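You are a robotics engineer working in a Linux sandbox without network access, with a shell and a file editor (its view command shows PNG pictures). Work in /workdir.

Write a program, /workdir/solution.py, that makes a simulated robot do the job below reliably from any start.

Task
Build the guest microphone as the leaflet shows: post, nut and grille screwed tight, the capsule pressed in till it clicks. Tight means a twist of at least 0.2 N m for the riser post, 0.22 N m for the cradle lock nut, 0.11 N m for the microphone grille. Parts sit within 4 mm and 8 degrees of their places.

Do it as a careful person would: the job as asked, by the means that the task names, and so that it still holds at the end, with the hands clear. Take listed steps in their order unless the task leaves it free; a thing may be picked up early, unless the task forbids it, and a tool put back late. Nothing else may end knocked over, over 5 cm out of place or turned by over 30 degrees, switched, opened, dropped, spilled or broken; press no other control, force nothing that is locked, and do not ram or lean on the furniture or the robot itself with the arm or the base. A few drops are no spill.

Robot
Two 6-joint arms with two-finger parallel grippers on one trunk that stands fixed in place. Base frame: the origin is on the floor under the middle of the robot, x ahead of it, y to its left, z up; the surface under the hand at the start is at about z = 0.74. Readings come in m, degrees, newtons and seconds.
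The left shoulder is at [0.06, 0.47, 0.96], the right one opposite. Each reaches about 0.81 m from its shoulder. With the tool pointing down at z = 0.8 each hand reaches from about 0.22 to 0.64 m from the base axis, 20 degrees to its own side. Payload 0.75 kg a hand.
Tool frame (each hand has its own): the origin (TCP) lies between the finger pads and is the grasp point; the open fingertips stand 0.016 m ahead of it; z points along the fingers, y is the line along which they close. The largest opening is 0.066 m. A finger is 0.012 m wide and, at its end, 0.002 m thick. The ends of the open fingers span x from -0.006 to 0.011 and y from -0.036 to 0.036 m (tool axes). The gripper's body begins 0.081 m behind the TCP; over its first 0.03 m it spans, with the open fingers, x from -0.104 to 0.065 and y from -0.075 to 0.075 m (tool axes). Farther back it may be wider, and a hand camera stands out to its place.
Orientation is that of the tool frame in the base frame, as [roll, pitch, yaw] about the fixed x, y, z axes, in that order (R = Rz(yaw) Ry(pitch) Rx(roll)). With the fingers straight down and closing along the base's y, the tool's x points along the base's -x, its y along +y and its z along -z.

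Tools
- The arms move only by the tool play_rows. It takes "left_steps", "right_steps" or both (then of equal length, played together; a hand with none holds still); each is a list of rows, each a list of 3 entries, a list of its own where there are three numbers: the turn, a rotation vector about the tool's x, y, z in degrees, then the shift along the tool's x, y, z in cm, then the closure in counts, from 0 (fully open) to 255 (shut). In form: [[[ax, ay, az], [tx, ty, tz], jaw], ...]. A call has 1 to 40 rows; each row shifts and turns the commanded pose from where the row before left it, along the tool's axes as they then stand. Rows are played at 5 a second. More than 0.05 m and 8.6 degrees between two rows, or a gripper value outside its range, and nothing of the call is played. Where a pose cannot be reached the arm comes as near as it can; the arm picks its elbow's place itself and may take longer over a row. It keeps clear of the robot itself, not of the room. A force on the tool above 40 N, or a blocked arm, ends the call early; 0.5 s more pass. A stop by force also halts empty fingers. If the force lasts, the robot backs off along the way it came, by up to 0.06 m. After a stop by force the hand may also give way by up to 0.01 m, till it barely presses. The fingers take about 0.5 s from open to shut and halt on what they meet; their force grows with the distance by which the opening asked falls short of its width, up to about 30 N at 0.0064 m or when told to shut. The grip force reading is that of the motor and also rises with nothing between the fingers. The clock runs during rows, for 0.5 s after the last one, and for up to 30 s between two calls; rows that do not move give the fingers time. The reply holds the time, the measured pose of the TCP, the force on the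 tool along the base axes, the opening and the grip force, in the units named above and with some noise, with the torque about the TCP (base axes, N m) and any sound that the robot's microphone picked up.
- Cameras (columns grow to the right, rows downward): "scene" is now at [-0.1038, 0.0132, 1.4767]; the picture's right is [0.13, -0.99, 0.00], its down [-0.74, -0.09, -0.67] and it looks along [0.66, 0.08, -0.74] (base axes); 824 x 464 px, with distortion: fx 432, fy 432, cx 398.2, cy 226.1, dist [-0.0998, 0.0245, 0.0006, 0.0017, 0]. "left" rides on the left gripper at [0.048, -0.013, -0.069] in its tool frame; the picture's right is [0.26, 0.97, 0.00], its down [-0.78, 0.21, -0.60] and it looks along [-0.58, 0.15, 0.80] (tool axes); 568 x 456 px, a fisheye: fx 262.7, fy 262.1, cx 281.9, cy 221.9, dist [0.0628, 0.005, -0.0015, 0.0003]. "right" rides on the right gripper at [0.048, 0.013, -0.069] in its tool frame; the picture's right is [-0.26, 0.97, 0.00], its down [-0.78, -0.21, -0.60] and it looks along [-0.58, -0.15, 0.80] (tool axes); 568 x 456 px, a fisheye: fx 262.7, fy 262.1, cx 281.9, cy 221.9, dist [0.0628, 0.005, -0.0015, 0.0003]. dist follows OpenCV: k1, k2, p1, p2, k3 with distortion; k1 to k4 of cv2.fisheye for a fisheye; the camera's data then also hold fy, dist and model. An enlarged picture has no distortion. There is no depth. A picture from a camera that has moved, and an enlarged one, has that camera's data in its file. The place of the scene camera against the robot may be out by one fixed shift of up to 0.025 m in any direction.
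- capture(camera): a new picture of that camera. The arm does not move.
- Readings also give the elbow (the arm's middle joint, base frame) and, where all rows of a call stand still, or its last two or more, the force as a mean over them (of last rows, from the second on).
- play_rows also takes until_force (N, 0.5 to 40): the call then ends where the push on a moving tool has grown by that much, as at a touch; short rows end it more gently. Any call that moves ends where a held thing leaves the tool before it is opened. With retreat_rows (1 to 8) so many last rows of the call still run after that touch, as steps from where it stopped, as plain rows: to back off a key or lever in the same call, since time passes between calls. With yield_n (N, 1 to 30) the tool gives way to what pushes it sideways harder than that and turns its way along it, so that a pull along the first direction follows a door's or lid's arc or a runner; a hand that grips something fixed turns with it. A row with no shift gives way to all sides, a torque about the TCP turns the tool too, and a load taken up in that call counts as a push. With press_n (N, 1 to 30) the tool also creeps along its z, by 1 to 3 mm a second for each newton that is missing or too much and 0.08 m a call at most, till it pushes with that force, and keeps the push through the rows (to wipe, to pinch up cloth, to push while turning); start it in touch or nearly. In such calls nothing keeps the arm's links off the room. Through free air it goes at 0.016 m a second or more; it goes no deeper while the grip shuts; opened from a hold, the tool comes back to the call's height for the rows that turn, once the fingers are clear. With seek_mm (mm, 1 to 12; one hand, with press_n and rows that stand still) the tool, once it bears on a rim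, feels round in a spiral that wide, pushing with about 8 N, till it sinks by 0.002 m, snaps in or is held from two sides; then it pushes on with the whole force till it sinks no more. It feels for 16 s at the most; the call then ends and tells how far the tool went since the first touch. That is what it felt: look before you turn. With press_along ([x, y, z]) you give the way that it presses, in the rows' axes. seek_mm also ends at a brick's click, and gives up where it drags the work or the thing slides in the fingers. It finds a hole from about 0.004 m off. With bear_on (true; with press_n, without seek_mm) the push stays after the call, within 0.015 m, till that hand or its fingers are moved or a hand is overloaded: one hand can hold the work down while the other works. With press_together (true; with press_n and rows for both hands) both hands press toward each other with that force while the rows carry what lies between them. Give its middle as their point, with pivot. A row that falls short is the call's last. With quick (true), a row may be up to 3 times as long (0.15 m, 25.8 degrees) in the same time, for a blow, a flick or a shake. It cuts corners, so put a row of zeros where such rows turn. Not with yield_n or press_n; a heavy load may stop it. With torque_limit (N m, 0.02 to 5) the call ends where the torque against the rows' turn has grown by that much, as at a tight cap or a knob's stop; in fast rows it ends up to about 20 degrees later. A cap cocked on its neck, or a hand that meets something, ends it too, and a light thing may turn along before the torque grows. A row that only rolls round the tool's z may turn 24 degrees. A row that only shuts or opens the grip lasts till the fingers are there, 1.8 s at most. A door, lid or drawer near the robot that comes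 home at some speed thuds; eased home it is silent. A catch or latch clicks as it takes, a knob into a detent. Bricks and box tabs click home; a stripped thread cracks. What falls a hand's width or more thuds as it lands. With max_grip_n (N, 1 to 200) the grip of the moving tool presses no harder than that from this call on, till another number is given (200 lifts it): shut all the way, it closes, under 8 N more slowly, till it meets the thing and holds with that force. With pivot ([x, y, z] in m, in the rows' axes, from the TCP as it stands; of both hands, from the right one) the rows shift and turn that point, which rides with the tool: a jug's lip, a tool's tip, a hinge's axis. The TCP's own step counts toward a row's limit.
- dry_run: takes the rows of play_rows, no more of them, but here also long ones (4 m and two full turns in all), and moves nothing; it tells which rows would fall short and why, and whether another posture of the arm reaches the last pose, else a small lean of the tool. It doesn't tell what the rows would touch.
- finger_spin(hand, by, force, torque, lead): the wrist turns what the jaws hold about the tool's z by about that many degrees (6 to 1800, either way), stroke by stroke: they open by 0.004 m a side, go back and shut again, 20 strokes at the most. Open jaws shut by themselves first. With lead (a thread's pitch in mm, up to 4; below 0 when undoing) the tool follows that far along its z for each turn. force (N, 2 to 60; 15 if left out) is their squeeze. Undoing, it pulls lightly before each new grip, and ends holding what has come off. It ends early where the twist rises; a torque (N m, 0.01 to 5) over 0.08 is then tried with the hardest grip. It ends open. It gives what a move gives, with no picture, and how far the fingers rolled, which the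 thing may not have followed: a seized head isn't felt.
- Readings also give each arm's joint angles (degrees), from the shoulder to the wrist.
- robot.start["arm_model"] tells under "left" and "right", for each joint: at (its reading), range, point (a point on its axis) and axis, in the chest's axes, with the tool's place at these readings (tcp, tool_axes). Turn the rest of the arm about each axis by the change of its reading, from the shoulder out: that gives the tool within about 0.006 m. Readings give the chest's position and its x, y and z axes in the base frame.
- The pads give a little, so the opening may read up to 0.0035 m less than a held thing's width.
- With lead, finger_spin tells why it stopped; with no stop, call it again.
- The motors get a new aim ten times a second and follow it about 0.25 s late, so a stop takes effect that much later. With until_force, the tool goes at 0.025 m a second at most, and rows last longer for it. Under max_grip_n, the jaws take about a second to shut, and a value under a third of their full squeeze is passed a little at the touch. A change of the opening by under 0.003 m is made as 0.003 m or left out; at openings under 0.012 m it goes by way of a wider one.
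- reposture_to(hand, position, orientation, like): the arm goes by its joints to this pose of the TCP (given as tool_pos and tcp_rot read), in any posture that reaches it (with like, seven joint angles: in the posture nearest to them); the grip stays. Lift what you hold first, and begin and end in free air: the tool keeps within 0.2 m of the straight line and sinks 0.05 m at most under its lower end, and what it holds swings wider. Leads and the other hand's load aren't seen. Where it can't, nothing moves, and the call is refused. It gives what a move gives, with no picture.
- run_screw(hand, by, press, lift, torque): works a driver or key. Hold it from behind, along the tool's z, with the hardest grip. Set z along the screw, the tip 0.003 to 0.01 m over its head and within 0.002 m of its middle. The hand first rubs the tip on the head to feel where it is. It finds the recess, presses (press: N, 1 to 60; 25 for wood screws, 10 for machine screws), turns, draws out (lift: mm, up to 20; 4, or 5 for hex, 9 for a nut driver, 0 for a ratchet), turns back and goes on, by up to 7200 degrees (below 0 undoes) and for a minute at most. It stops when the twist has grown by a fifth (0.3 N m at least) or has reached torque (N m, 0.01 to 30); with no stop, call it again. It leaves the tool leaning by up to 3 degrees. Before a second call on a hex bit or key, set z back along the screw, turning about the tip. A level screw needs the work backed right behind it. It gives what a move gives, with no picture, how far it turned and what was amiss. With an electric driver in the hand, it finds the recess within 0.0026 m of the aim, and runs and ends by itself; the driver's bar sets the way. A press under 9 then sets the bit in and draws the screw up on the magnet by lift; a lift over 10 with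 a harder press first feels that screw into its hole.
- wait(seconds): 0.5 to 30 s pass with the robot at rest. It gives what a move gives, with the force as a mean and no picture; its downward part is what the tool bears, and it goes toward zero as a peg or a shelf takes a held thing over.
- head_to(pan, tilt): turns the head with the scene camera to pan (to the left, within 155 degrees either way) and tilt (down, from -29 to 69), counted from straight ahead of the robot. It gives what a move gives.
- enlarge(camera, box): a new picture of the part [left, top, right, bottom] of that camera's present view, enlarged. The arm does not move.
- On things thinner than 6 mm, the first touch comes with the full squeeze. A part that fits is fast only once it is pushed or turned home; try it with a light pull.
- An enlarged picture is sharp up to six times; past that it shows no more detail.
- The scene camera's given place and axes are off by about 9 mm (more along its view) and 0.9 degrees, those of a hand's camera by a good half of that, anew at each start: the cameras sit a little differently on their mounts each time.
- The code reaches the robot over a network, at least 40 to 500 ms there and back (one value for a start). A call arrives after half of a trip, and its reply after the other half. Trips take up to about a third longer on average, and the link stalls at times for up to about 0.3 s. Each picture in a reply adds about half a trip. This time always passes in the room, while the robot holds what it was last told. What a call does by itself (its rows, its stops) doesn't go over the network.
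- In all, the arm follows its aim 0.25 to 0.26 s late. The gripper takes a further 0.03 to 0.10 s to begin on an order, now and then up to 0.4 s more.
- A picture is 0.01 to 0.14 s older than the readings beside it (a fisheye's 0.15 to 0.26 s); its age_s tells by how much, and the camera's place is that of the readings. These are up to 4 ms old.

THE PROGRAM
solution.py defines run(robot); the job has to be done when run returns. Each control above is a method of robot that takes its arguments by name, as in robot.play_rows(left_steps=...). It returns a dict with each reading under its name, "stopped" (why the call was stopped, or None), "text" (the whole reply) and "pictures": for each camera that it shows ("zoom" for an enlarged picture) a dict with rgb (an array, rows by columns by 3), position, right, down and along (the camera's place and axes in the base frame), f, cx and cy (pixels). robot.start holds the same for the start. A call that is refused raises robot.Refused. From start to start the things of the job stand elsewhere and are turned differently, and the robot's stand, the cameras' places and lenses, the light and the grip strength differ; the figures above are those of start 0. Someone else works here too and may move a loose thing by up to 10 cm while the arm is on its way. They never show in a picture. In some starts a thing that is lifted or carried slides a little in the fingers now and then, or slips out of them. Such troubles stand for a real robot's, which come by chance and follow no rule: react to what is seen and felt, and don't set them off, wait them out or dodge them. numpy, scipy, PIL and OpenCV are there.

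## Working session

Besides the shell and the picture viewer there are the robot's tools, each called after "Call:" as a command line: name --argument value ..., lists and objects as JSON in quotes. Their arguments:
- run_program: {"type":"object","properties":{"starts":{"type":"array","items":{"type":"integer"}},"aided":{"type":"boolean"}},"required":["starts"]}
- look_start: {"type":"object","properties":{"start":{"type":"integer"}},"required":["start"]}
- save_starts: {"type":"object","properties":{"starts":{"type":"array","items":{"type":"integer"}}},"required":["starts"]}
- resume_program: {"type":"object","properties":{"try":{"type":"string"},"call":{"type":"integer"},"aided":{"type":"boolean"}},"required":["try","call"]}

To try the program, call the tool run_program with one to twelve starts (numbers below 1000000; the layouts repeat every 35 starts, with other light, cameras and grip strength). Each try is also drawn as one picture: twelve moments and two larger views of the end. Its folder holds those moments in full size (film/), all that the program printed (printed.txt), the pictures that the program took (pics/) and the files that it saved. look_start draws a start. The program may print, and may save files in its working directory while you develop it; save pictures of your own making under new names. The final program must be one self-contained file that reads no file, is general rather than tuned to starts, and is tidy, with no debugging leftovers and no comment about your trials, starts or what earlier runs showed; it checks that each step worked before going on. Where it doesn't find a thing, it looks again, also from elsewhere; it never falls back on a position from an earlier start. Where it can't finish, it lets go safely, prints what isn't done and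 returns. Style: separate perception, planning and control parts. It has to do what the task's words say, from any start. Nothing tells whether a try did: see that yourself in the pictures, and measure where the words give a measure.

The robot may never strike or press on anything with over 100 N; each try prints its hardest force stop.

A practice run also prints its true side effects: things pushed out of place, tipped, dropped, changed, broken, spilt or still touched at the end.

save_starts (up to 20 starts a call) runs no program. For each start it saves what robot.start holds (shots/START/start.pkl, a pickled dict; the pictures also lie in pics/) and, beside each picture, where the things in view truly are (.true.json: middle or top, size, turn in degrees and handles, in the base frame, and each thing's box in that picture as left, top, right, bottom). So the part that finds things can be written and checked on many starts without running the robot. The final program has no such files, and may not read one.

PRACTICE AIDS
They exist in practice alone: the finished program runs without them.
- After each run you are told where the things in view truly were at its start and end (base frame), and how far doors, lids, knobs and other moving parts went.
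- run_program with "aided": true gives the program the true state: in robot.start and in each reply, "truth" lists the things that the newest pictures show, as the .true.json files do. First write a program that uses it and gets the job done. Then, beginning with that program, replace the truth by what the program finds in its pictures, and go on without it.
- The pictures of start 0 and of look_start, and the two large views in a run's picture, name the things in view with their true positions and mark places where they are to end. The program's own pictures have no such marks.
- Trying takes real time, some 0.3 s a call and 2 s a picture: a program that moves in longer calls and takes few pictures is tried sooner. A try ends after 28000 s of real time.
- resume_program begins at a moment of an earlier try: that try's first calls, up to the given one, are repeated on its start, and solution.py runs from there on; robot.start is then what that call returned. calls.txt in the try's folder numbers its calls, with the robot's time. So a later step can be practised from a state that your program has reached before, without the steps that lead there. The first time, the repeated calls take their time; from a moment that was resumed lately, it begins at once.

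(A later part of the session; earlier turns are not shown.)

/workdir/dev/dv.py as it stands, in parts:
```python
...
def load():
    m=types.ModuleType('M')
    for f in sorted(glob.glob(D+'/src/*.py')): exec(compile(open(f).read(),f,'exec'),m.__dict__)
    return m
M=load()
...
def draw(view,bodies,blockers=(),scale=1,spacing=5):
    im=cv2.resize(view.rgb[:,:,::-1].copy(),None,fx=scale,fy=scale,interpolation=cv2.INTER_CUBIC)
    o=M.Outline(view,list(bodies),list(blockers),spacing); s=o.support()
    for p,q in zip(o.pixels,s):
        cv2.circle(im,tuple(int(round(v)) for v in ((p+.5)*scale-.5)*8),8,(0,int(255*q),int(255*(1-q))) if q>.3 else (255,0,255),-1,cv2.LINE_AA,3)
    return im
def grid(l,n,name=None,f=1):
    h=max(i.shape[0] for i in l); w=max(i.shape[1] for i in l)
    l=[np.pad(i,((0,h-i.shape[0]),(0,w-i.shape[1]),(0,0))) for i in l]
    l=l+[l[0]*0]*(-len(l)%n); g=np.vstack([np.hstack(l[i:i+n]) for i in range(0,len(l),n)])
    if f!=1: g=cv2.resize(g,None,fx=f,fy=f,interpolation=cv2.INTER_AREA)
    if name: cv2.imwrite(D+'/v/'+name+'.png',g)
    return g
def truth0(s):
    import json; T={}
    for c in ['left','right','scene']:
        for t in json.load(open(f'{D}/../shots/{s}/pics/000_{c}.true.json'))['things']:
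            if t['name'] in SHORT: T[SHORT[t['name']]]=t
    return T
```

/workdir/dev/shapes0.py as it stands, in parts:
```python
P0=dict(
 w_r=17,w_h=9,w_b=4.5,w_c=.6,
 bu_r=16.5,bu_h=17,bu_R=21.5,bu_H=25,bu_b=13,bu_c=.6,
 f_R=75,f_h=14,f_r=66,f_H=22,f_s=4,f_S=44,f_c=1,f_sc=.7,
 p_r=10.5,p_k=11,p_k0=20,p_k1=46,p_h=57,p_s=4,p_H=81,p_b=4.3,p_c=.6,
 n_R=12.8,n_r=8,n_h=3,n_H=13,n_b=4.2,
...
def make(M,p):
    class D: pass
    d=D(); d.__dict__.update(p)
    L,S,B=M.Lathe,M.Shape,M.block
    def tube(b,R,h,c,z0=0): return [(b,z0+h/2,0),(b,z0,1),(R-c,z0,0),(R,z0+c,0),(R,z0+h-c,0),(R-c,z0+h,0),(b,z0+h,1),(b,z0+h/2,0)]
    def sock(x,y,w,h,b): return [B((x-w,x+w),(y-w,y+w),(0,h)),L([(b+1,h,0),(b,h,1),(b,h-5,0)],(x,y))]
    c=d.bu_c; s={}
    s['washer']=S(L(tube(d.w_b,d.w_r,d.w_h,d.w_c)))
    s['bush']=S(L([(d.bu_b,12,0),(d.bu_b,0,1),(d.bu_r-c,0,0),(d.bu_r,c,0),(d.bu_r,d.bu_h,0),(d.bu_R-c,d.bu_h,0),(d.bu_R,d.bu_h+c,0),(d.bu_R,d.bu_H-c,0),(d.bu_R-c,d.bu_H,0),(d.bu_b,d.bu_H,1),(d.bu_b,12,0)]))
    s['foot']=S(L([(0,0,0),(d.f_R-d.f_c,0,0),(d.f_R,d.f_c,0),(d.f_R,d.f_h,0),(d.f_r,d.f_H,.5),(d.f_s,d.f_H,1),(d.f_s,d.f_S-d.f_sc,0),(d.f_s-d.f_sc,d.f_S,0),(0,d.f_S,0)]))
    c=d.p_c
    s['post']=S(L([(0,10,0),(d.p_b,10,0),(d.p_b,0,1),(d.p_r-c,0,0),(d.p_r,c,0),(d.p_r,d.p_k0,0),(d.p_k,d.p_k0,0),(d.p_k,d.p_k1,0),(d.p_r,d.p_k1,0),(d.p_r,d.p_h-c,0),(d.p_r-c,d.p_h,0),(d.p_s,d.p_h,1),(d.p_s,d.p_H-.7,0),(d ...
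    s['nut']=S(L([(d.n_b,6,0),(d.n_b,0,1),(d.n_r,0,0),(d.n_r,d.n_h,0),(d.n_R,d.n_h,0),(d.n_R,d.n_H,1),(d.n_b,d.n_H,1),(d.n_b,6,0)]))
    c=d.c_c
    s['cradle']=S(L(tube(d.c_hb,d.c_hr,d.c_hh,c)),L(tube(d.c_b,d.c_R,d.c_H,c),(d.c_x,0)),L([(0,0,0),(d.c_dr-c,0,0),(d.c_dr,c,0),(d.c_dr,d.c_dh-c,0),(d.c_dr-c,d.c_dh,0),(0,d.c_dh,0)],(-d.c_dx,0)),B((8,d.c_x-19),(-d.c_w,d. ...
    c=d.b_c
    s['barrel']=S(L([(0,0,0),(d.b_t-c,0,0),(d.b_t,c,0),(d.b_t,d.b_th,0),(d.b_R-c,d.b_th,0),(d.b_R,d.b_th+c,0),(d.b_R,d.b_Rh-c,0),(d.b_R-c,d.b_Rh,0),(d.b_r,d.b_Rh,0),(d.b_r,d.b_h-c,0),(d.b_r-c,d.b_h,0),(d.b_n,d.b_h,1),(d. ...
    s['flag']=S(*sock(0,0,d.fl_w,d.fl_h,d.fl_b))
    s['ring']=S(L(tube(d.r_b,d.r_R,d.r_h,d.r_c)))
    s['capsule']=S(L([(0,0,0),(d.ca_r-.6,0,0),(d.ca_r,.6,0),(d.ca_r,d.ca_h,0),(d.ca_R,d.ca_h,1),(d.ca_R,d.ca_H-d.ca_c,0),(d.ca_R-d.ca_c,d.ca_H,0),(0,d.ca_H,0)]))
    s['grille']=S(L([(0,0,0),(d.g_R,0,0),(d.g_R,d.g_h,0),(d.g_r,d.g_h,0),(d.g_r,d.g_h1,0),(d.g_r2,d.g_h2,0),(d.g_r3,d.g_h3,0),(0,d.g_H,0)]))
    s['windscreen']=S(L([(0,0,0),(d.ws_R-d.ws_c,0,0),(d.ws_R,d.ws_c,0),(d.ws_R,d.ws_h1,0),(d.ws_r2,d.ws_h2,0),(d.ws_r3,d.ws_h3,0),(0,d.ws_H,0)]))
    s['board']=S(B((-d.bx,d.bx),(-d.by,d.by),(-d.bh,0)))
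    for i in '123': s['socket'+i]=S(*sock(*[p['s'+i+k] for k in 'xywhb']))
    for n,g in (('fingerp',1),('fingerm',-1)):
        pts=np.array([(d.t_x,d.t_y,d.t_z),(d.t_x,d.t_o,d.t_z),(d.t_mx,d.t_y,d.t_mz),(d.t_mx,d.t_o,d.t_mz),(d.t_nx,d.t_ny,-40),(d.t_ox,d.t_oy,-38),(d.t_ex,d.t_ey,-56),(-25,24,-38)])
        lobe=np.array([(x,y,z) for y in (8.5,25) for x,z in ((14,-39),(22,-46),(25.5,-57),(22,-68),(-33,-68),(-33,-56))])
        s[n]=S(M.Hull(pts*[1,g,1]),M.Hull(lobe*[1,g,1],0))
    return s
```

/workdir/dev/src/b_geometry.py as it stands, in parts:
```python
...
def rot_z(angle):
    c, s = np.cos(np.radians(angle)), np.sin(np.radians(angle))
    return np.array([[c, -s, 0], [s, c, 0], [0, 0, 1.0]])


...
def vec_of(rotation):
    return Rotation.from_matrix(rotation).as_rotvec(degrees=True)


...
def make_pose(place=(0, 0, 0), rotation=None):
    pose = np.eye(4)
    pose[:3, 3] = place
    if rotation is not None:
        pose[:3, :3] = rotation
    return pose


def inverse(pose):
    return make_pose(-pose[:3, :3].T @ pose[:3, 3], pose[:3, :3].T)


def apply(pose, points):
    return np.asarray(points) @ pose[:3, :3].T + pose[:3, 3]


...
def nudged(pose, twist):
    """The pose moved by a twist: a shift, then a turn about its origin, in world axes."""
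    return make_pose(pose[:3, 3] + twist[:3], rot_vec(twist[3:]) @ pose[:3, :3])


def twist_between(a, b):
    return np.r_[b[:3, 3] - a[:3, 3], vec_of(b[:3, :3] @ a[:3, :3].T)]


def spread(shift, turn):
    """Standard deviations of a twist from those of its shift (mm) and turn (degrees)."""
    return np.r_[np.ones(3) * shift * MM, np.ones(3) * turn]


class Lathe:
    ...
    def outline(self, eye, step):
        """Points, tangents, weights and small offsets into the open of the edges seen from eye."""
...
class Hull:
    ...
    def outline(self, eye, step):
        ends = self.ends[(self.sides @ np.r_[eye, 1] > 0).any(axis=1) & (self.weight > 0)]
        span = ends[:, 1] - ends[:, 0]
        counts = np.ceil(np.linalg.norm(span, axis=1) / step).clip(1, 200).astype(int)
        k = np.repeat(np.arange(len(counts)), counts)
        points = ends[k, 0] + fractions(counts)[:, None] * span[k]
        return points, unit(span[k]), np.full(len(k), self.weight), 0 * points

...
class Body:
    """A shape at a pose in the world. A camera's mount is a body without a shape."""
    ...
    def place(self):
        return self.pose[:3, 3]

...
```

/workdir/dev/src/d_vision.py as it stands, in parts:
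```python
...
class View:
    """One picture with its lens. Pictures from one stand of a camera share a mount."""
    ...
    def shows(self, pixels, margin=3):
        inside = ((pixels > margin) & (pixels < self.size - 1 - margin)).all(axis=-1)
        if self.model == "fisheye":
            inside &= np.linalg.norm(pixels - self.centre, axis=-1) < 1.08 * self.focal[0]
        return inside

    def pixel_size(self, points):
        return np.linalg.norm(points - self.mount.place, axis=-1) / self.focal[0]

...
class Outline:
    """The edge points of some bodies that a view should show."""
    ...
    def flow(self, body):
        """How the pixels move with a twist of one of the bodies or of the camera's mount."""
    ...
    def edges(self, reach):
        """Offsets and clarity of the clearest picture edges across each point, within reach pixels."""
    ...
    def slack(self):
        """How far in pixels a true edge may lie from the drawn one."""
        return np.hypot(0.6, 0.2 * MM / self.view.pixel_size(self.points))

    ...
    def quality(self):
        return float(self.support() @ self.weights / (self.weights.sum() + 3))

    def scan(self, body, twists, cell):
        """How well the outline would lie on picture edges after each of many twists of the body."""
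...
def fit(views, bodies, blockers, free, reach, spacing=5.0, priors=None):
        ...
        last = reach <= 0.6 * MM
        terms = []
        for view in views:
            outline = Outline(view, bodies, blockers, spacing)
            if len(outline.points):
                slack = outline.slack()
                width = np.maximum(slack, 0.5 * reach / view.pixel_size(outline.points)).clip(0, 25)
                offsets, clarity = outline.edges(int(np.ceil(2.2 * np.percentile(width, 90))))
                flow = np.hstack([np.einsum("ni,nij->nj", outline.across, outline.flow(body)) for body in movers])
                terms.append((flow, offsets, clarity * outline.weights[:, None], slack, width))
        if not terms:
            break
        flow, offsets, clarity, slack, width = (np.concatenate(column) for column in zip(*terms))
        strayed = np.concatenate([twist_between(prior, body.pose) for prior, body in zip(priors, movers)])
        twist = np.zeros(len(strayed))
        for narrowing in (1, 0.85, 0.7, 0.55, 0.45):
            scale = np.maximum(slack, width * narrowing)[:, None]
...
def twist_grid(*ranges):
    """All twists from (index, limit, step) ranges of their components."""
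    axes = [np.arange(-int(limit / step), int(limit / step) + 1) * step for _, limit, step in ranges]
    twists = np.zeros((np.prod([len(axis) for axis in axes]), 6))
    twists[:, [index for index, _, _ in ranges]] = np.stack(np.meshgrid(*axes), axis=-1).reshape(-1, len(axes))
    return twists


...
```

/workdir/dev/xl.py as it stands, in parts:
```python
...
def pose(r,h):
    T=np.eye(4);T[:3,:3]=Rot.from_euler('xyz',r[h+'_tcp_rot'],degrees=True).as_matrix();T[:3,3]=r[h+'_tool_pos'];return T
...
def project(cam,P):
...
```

```bash
cd /workdir/dev; cat > ba1.py <<'EOF'
from dv import *
import shapes0,xl,sys,json
from scipy.spatial import cKDTree
P=dict(shapes0.P0)
if os.path.exists('P.json'): P.update(json.load(open('P.json')))
runs=[f[3:-4] for f in sorted(glob.glob('ba_*.pkl'))]
PRE={'w':'washer','bu':'bush','f':'foot','p':'post','n':'nut','c':'cradle','b':'barrel','fl':'flag','r':'ring','ca':'capsule','g':'grille','ws':'windscreen'}
def owner(k):
    if k in('bx','by','bh'): return ['board']
    if k[0]=='s': return ['socket'+k[1]]
    if k.startswith('t_'): return ['fingerp','fingerm']
    return [PRE[k.split('_')[0]]]
FIX={'bx','by','bh','t_z'}|set(sys.argv[3:])
keys=[k for k in P if k not in FIX]
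def solid_flow(o,S,Sp,view):
    J=np.zeros((len(o.points),len(keys)))
    for bi,b in enumerate(o.bodies):
        sel=np.where(o.owner==bi)[0]
        if len(sel)<3: continue
        eye=M.apply(M.inverse(b.pose),view.mount.place); step=min(SP*view.pixel_size(b.middle),b.shape.radius/5)
        base=[s.outline(eye,step) for s in b.shape.solids]; bp=np.vstack([x[0] for x in base])
        idx=cKDTree(bp).query(M.apply(M.inverse(b.pose),o.points[sel]))[1]
        for j,k in enumerate(keys):
            if b.name not in owner(k): continue
            new=np.vstack([s.outline(eye,step)[0] for s in Sp[k][b.name].solids])
            d=(new-bp) if len(new)==len(bp) else new[cKDTree(new).query(bp)[1]]-bp
            d=d[idx]/1e-3*1.0; d[np.linalg.norm(d,axis=1)>.02]=0
            J[sel,j]=np.einsum('ni,nij,nj->n',o.across[sel],o.by_shift[sel],d@b.pose[:3,:3].T)
    return J
SP=6
data={r:pickle.load(open(f'ba_{r}.pkl','rb')) for r in runs}
for reach in eval(sys.argv[1]):
    S=shapes0.make(M,P); Sp={k:shapes0.make(M,{**P,k:P[k]+1e-3}) for k in keys}
    K=len(keys); H=np.eye(K)/2.0**2; g=np.array([(shapes0.P0[k]-P[k])/2.0**2 for k in keys]); back=[]; ims=[]
    for r,d in data.items():
        T=truth0(int(r.split('start')[1]))
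        B={n:M.Body(n,S[n],p) for n,p in d['poses'].items()}
        mounts={}
        for v in d['views']: mounts.setdefault(v['m'],M.Body('m',None,v['pose']))
        d.setdefault('C',{}); C={}
        for v in d['views']:
            if v['cam']!='scene' and v['cam'] not in C:
                nom=M.inverse(xl.pose(v['r'],v['cam']))@v['read']; C[v['cam']]=M.Body('C',None,d['C'].get(v['cam'],nom)); C[v['cam']].nom=nom
        mov=[b for n,b in B.items() if n[:4] not in('boar','sock')]+list(mounts.values())+list(C.values()); ix={b:K+6*i for i,b in enumerate(mov)}
        N=K+6*len(mov); A=np.zeros((N,N)); bb=np.zeros(N)
        for b in mov:
            i=ix[b]
            if b.name=='m': sg=M.spread(20,10); e=np.zeros(6)
            elif b.name=='C': sg=M.spread(3,.5); e=M.twist_between(b.pose,b.nom)
            elif b.name in d['odd']: sg=M.spread(1,5); e=np.r_[np.array(T[b.name]['centre'])-b.middle,0,0,0]
            else:
                sg=M.spread([.4,.4,.03],[.05,.05,.5]); c=np.array(T[b.name]['centre'])
                if b.name=='foot': sg[:2]=.0001
                e=np.r_[(c-b.middle)[:2],.75-b.place[2],M.vec_of(M.rot_z(T[b.name]['yaw'])@b.pose[:3,:3].T)]
            A[i:i+6,i:i+6]+=np.diag(1/sg**2); bb[i:i+6]+=e/sg**2
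        def add(view,bodies,blk,movers):
            o=M.Outline(view,bodies,blk,SP)
            if len(o.points)<5: return
            sl=o.slack(); w=np.maximum(sl,.5*reach/view.pixel_size(o.points)).clip(0,20); off,cl=o.edges(int(np.ceil(2.2*np.percentile(w,90))))
            W=cl*o.weights[:,None]*np.exp(-.5*(off/w[:,None])**2); pk=W.argmax(1); n=np.arange(len(pk)); W=W[n,pk]/(2*w)**2; off=off[n,pk]
            cols=np.r_[np.arange(K),np.concatenate([np.arange(6)+ix[b] for b in movers])]
            J=np.hstack([solid_flow(o,S,Sp,view)]+[np.einsum('ni,nij->nj',o.across,o.flow(b)) for b in movers])
            A[np.ix_(cols,cols)]+=J.T@(J*W[:,None]); bb[cols]+=J.T@(W*off)
        for v in d['views']:
            if v.get('q',1)<.35: continue
            m=mounts[v['m']]; view=M.View(v['pic'],m); bodies=list(B.values()); blk=[]
            if v['cam']!='scene':
                c=C[v['cam']]; F=[M.Body(n,S[n],M.make_pose([0,k*v['gap']/2,0])) for n,k in (('fingerp',1),('fingerm',-1))]
                blk=[M.Body(f.name,f.shape,m.pose@M.inverse(c.pose)@f.pose) for f in F]
                if 'model' in v['pic'] or v['tag']=='jawz':
                    view.mount=c; add(view,F,[],[c]); view.mount=m
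                drop=['post','capsule'] if r.startswith('006') else ['windscreen'] if '19' in r else []
                blk+=[B[n] for n in drop]; bodies=[b for b in bodies if b.name not in drop]
            add(view,bodies,blk,[m]+[b for b in bodies if b in ix])
        Ai=np.linalg.inv(A[K:,K:]); H+=A[:K,:K]-A[:K,K:]@Ai@A[K:,:K]; g+=bb[:K]-A[:K,K:]@Ai@bb[K:]
        back.append((d,mov,B,mounts,C,Ai@bb[K:],Ai@A[K:,:K]))
    dp=np.linalg.solve(H,g)*1.3; sd=np.sqrt(np.diag(np.linalg.inv(H)))
    for k,x in zip(keys,dp): P[k]=float(P[k]+x)
    for d,mov,B,mounts,C,a,b in back:
        x=a*1.3-b@dp
        for i,bd in enumerate(mov): bd.pose=M.nudged(bd.pose,x[6*i:6*i+6])
        d['poses']={n:b.pose for n,b in B.items()}; d['C']={h:c.pose for h,c in C.items()}
        for v in d['views']: v['pose']=mounts[v['m']].pose
    print(reach,abs(dp).max().round(2),keys[abs(dp).argmax()],flush=True)
json.dump(P,open('P.json','w'))
for r,d in data.items(): pickle.dump(d,open(f'ba_{r}.pkl','wb'))
print(' '.join(f'{k}={P[k]:.2f}'+('?' if s>.15 else '') for k,s in zip(keys,sd)))
EOF
export OPENBLAS_NUM_THREADS=1; time python3 ba1.py "[.005,.004,.003,.002,.002,.0015,.001,.001,.0006]" x
```

```text
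0.005 2.99 g_h
0.004 1.92 s2x
0.003 1.22 c_x
0.002 1.22 p_c
0.002 1.5 f_S
0.0015 0.53 g_h1
0.001 0.87 p_c
0.001 0.49 t_mx
0.0006 0.36 t_oy
w_r=16.94 w_h=9.11 w_b=4.08 w_c=0.64 bu_r=15.43 bu_h=15.97 bu_R=21.48 bu_H=25.29 bu_b=12.70 bu_c=0.70 f_R=74.87 f_h=14.22 f_r=63.92 f_H=21.20 f_s=3.51 f_S=44.12? f_c=2.58 f_sc=0.92? p_r=10.25 p_k=9.60 p_k0=17.51 p_k1=45.56 p_h=56.03 p_s=2.96 p_H=79.24 p_b=3.61 p_c=0.53 n_R=12.70 n_r=7.45? n_h=4.48 n_H=12.63 n_b=3.66 c_hr=11.84 c_hh=11.04 c_hb=4.00 c_x=56.04 c_R=22.36 c_b=16.88 c_H=17.99 c_dx=49.88 c_dr=19.96 c_dh=8.82 c_w=6.84 c_bh=8.72 c_b0=0.33 c_c=0.29 b_t=12.03 b_th=54.05 b_R=18.24 b_Rh=60.55? b_r=15.74 b_h=108.31 b_n=12.79 b_H=118.01 b_b=7.18 b_c=0.91 fl_w=24.84 fl_h=31.77 fl_b=16.46 r_R=19.94 r_b=16.27 r_h=10.92 r_c=0.39 ca_r=7.27 ca_h=8.56 ca_R=11.32 ca_H=28.09? ca_c=0.47? g_R=20.61 g_h=11.81? g_r=20.47 g_h1=35.73? g_r2=19.01 g_h2=41.05? g_r3=14.17? g_h3=45.57? g_H=48.16? ws_R=28.84 ws_h1=34.34? ws_r2=25.88 ws_h2=43.17 ws_r3=18.68? ws_h3=48.73? ws_H=51.56? ws_c=2.97 s1x=79.71 s1y=220.15 s1w=20.90 s1h=15.81 s1b=11.98 s2x=70.08 s2y=-220.22 s2w=24.93 s2h=29.86 s2b=13.05 s3x=-70.05 s3y=-330.28 s3w=17.96 s3h=15.64 s3b=7.94 t_x=5.35? t_y=1.12 t_o=0.01 t_mx=-4.44? t_mz=14.00 t_nx=15.82? t_ny=5.56 t_ox=15.82? t_oy=24.40 t_ex=-31.21? t_ey=7.55
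real	1m23.864s
user	1m23.288s
sys	0m0.499s
```

```bash
cd /workdir/dev; cat > show1.py <<'EOF'
from dv import *
import shapes0,json,sys
P=json.load(open('P.json')); S=shapes0.make(M,P)
d=pickle.load(open(f'ba_{sys.argv[1]}.pkl','rb')); B={n:M.Body(n,S[n],p) for n,p in d['poses'].items()}
ims=[]
for n in sys.argv[2].split(','):
  c=[]
  for v in d['views']:
    if 'model' in v['pic']: continue
    view=M.View(v['pic'],M.Body('m',None,v['pose'])); u=view.project(B[n].middle); r=B[n].shape.radius/view.pixel_size(B[n].middle)
    if view.shows(u,r*.6): c.append((v['cam']=='scene',r,view,u))
  for sc in (False,True):
    cc=[x for x in c if x[0]==sc]
    if not cc: continue
    _,r,view,u=max(cc,key=lambda x:x[1]); k=200/r/1.05
    im=draw(view,B.values(),scale=k,spacing=9/k); im=np.pad(im,((200,200),(200,200),(0,0))); x,y=(u*k).astype(int); ims.append(im[y:y+400,x:x+400])
grid(ims,4,'a')
EOF
python3 show1.py 005_start1 post,barrel,nut,grille,capsule,bush
```

```text
(no output)
```

View /workdir/dev/v/a.png

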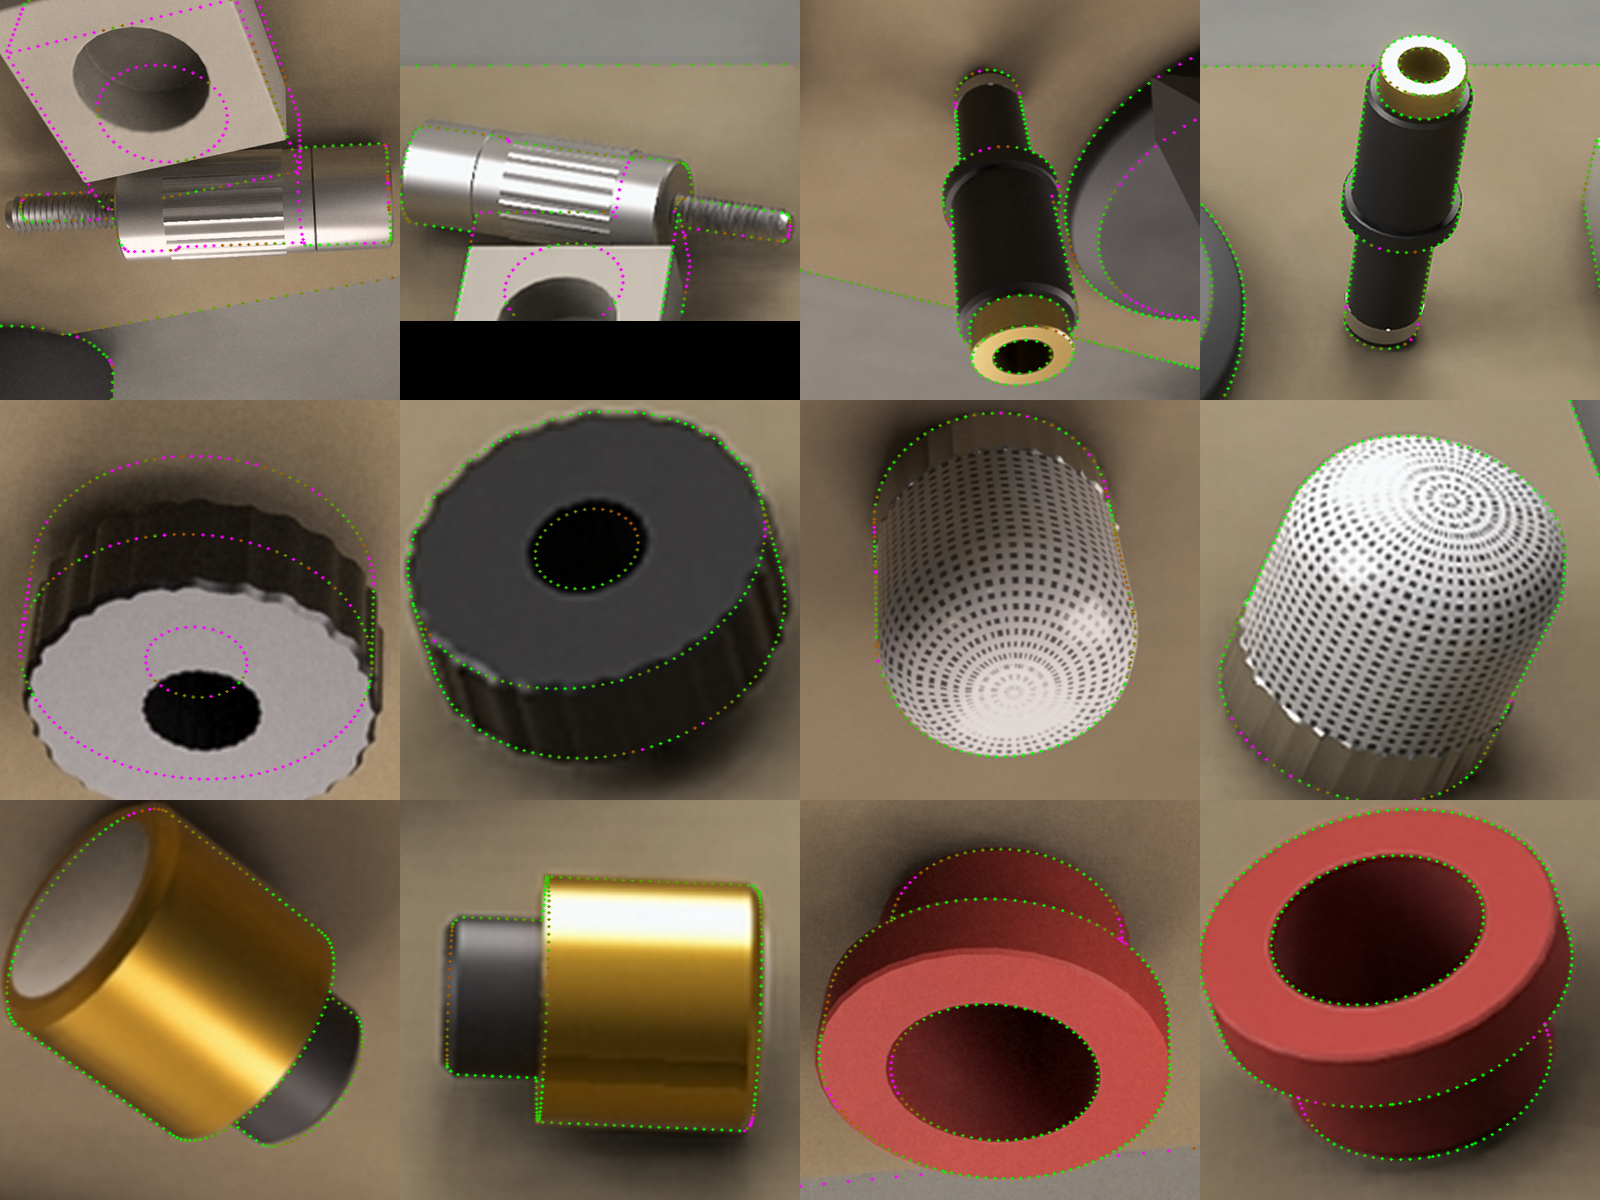

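```bash
cd /workdir/dev; python3 - <<'EOF'
from dv import *
import json,shapes0
P=json.load(open('P.json'))
P.update(s1x=70,s1y=220,s1h=16,s1w=21,p_r=10.8,p_k=11,p_k0=22,p_k1=47,p_h=57,p_H=81,p_s=3.5,p_c=.7,p_b=3.7,ca_H=29,ca_h=8.7,ca_c=1.6,g_H=47.3,g_h3=45,t_y=0.1,t_o=1.6,t_z=15.5,n_b=3.9,n_H=13)
json.dump(P,open('P.json','w'))
for k in P: shapes0.P0[k]=P[k]
S=shapes0.make(M,P)
for f in glob.glob('ba_005*.pkl'):
    d=pickle.load(open(f,'rb')); B=[M.Body(n,S[n],p) for n,p in d['poses'].items()]
    for i,v in enumerate(d['views']):
        if v['cam']!='scene' and 'model' not in v['pic']:
            v['m']=i; m=M.Body('m',None,v['pose']); view=M.View(v['pic'],m); p0=m.pose
            o=M.Outline(view,B,[],9); tw=M.twist_grid((0,.008,.001),(1,.008,.001),(2,.008,.001)); m.pose=M.nudged(m.pose,tw[o.scan(m,tw,4).argmax()])
            M.fit([view],B,[],{m:M.spread(3,.7)},.003); v['pose']=m.pose; v['q']=M.Outline(view,B,[],9).quality()
            print((M.twist_between(p0,m.pose)[:3]*1000).round(1),end=' ')
    pickle.dump(d,open(f,'wb'))
EOF
sed -i 's/(shapes0.P0\[k\]-P\[k\])\/2.0\*\*2/0*P[k]/; s/H=np.eye(K)\/2.0\*\*2/H=np.eye(K)\/.7**2/' ba1.py
export OPENBLAS_NUM_THREADS=1; time python3 ba1.py "[.003,.002,.0015,.001,.001,.0006,.0006,.0006]" x p_H p_k ca_H t_o;python3 show1.py 005_start1 post,nut,cradle,foot,windscreen,ring
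```

```text
[ 1.9 -2.2 -6.1] [-3.8  2.5 -3.6] [ 4.5 -1.2 -0.4] [ 1.1  1.9 -2.4] [ 4.8  1.5 -0.8] [ 0.  -0.4 -0.3] [ 0.1 -1.3  0.7] [-1.1 -0.7 -0. ] [ 1.   1.1 -2.4] [ 0.4  1.3 -3. ] [ 0.1 -0.1 -7.9] [ 0.6 -5.9 -2.4] [-0.2  0.  -0. ] [ 1.1 -1.4 -0. ] [ 1.1  0.  -0.3] [ 1.2 -2.  -0.3] [0.9 0.8 2.1] [-0.3  0.1 -0.3] [ 0.3  0.1 -0.9] [-0.7 -0.9 -0.7] [ 1.1  1.2 -2.6] [ 0.5 -0.8  0.4] [ 2.1 -0.  -2.9] [-0.9  0.2 -5.7] [-0.2 -0.8 -3.8] [ 0.2  0.1 -0.1] [ 1.2 -0.2  0.9] [0.5 0.9 0.8] [-0.4 -1.7  0.6] [-1.7 -0.3 -0.5] [-3.4  0.2 -1.5] [-1.9  0.2  1.1] [ 1.4 -1.1  0.5] 0.003 0.83 t_mz
0.002 0.69 t_ex
0.0015 0.38 t_ex
0.001 0.22 t_ex
0.001 0.19 g_H
0.0006 0.22 g_H
0.0006 0.2 g_H
0.0006 0.13 g_H
w_r=16.89 w_h=9.15 w_b=4.13 w_c=0.58 bu_r=15.39 bu_h=15.93 bu_R=21.44 bu_H=25.22 bu_b=12.70 bu_c=0.69 f_R=74.86 f_h=14.27 f_r=63.84 f_H=21.09 f_s=3.82 f_S=43.94? f_c=2.60 f_sc=1.08? p_r=10.93 p_k0=21.75 p_k1=46.12 p_h=55.99 p_s=3.60 p_b=4.31 p_c=0.54 n_R=12.70 n_r=7.40? n_h=4.58 n_H=12.74 n_b=3.72 c_hr=11.84 c_hh=11.05 c_hb=4.00 c_x=56.05 c_R=22.37 c_b=16.87 c_H=17.99 c_dx=49.94 c_dr=19.99 c_dh=8.72 c_w=6.84 c_bh=8.73 c_b0=0.34 c_c=0.31 b_t=12.06 b_th=53.98 b_R=18.23 b_Rh=61.76? b_r=15.74 b_h=108.38 b_n=12.81 b_H=118.03 b_b=7.18 b_c=0.97 fl_w=24.83 fl_h=31.81 fl_b=16.49 r_R=19.96 r_b=16.27 r_h=10.93 r_c=0.42 ca_r=7.23 ca_h=8.83 ca_R=11.26 ca_c=1.34 g_R=20.65 g_h=11.35? g_r=20.48 g_h1=35.97? g_r2=19.06 g_h2=40.95? g_r3=14.58? g_h3=45.25? g_H=49.32? ws_R=28.84 ws_h1=34.22? ws_r2=25.96 ws_h2=42.95 ws_r3=19.17? ws_h3=48.24? ws_H=51.44? ws_c=2.88 s1x=70.04 s1y=220.09 s1w=20.94 s1h=15.93 s1b=11.88 s2x=70.06 s2y=-220.21 s2w=24.93 s2h=29.90 s2b=13.15 s3x=-70.04 s3y=-330.26 s3w=17.95 s3h=15.68 s3b=7.98 t_x=4.85? t_y=0.19 t_mx=-5.18? t_mz=14.76 t_nx=16.01? t_ny=5.79 t_ox=15.97? t_oy=24.72 t_ex=-28.97?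 t_ey=6.60
real	1m22.025s
user	1m20.419s
sys	0m0.534s
```

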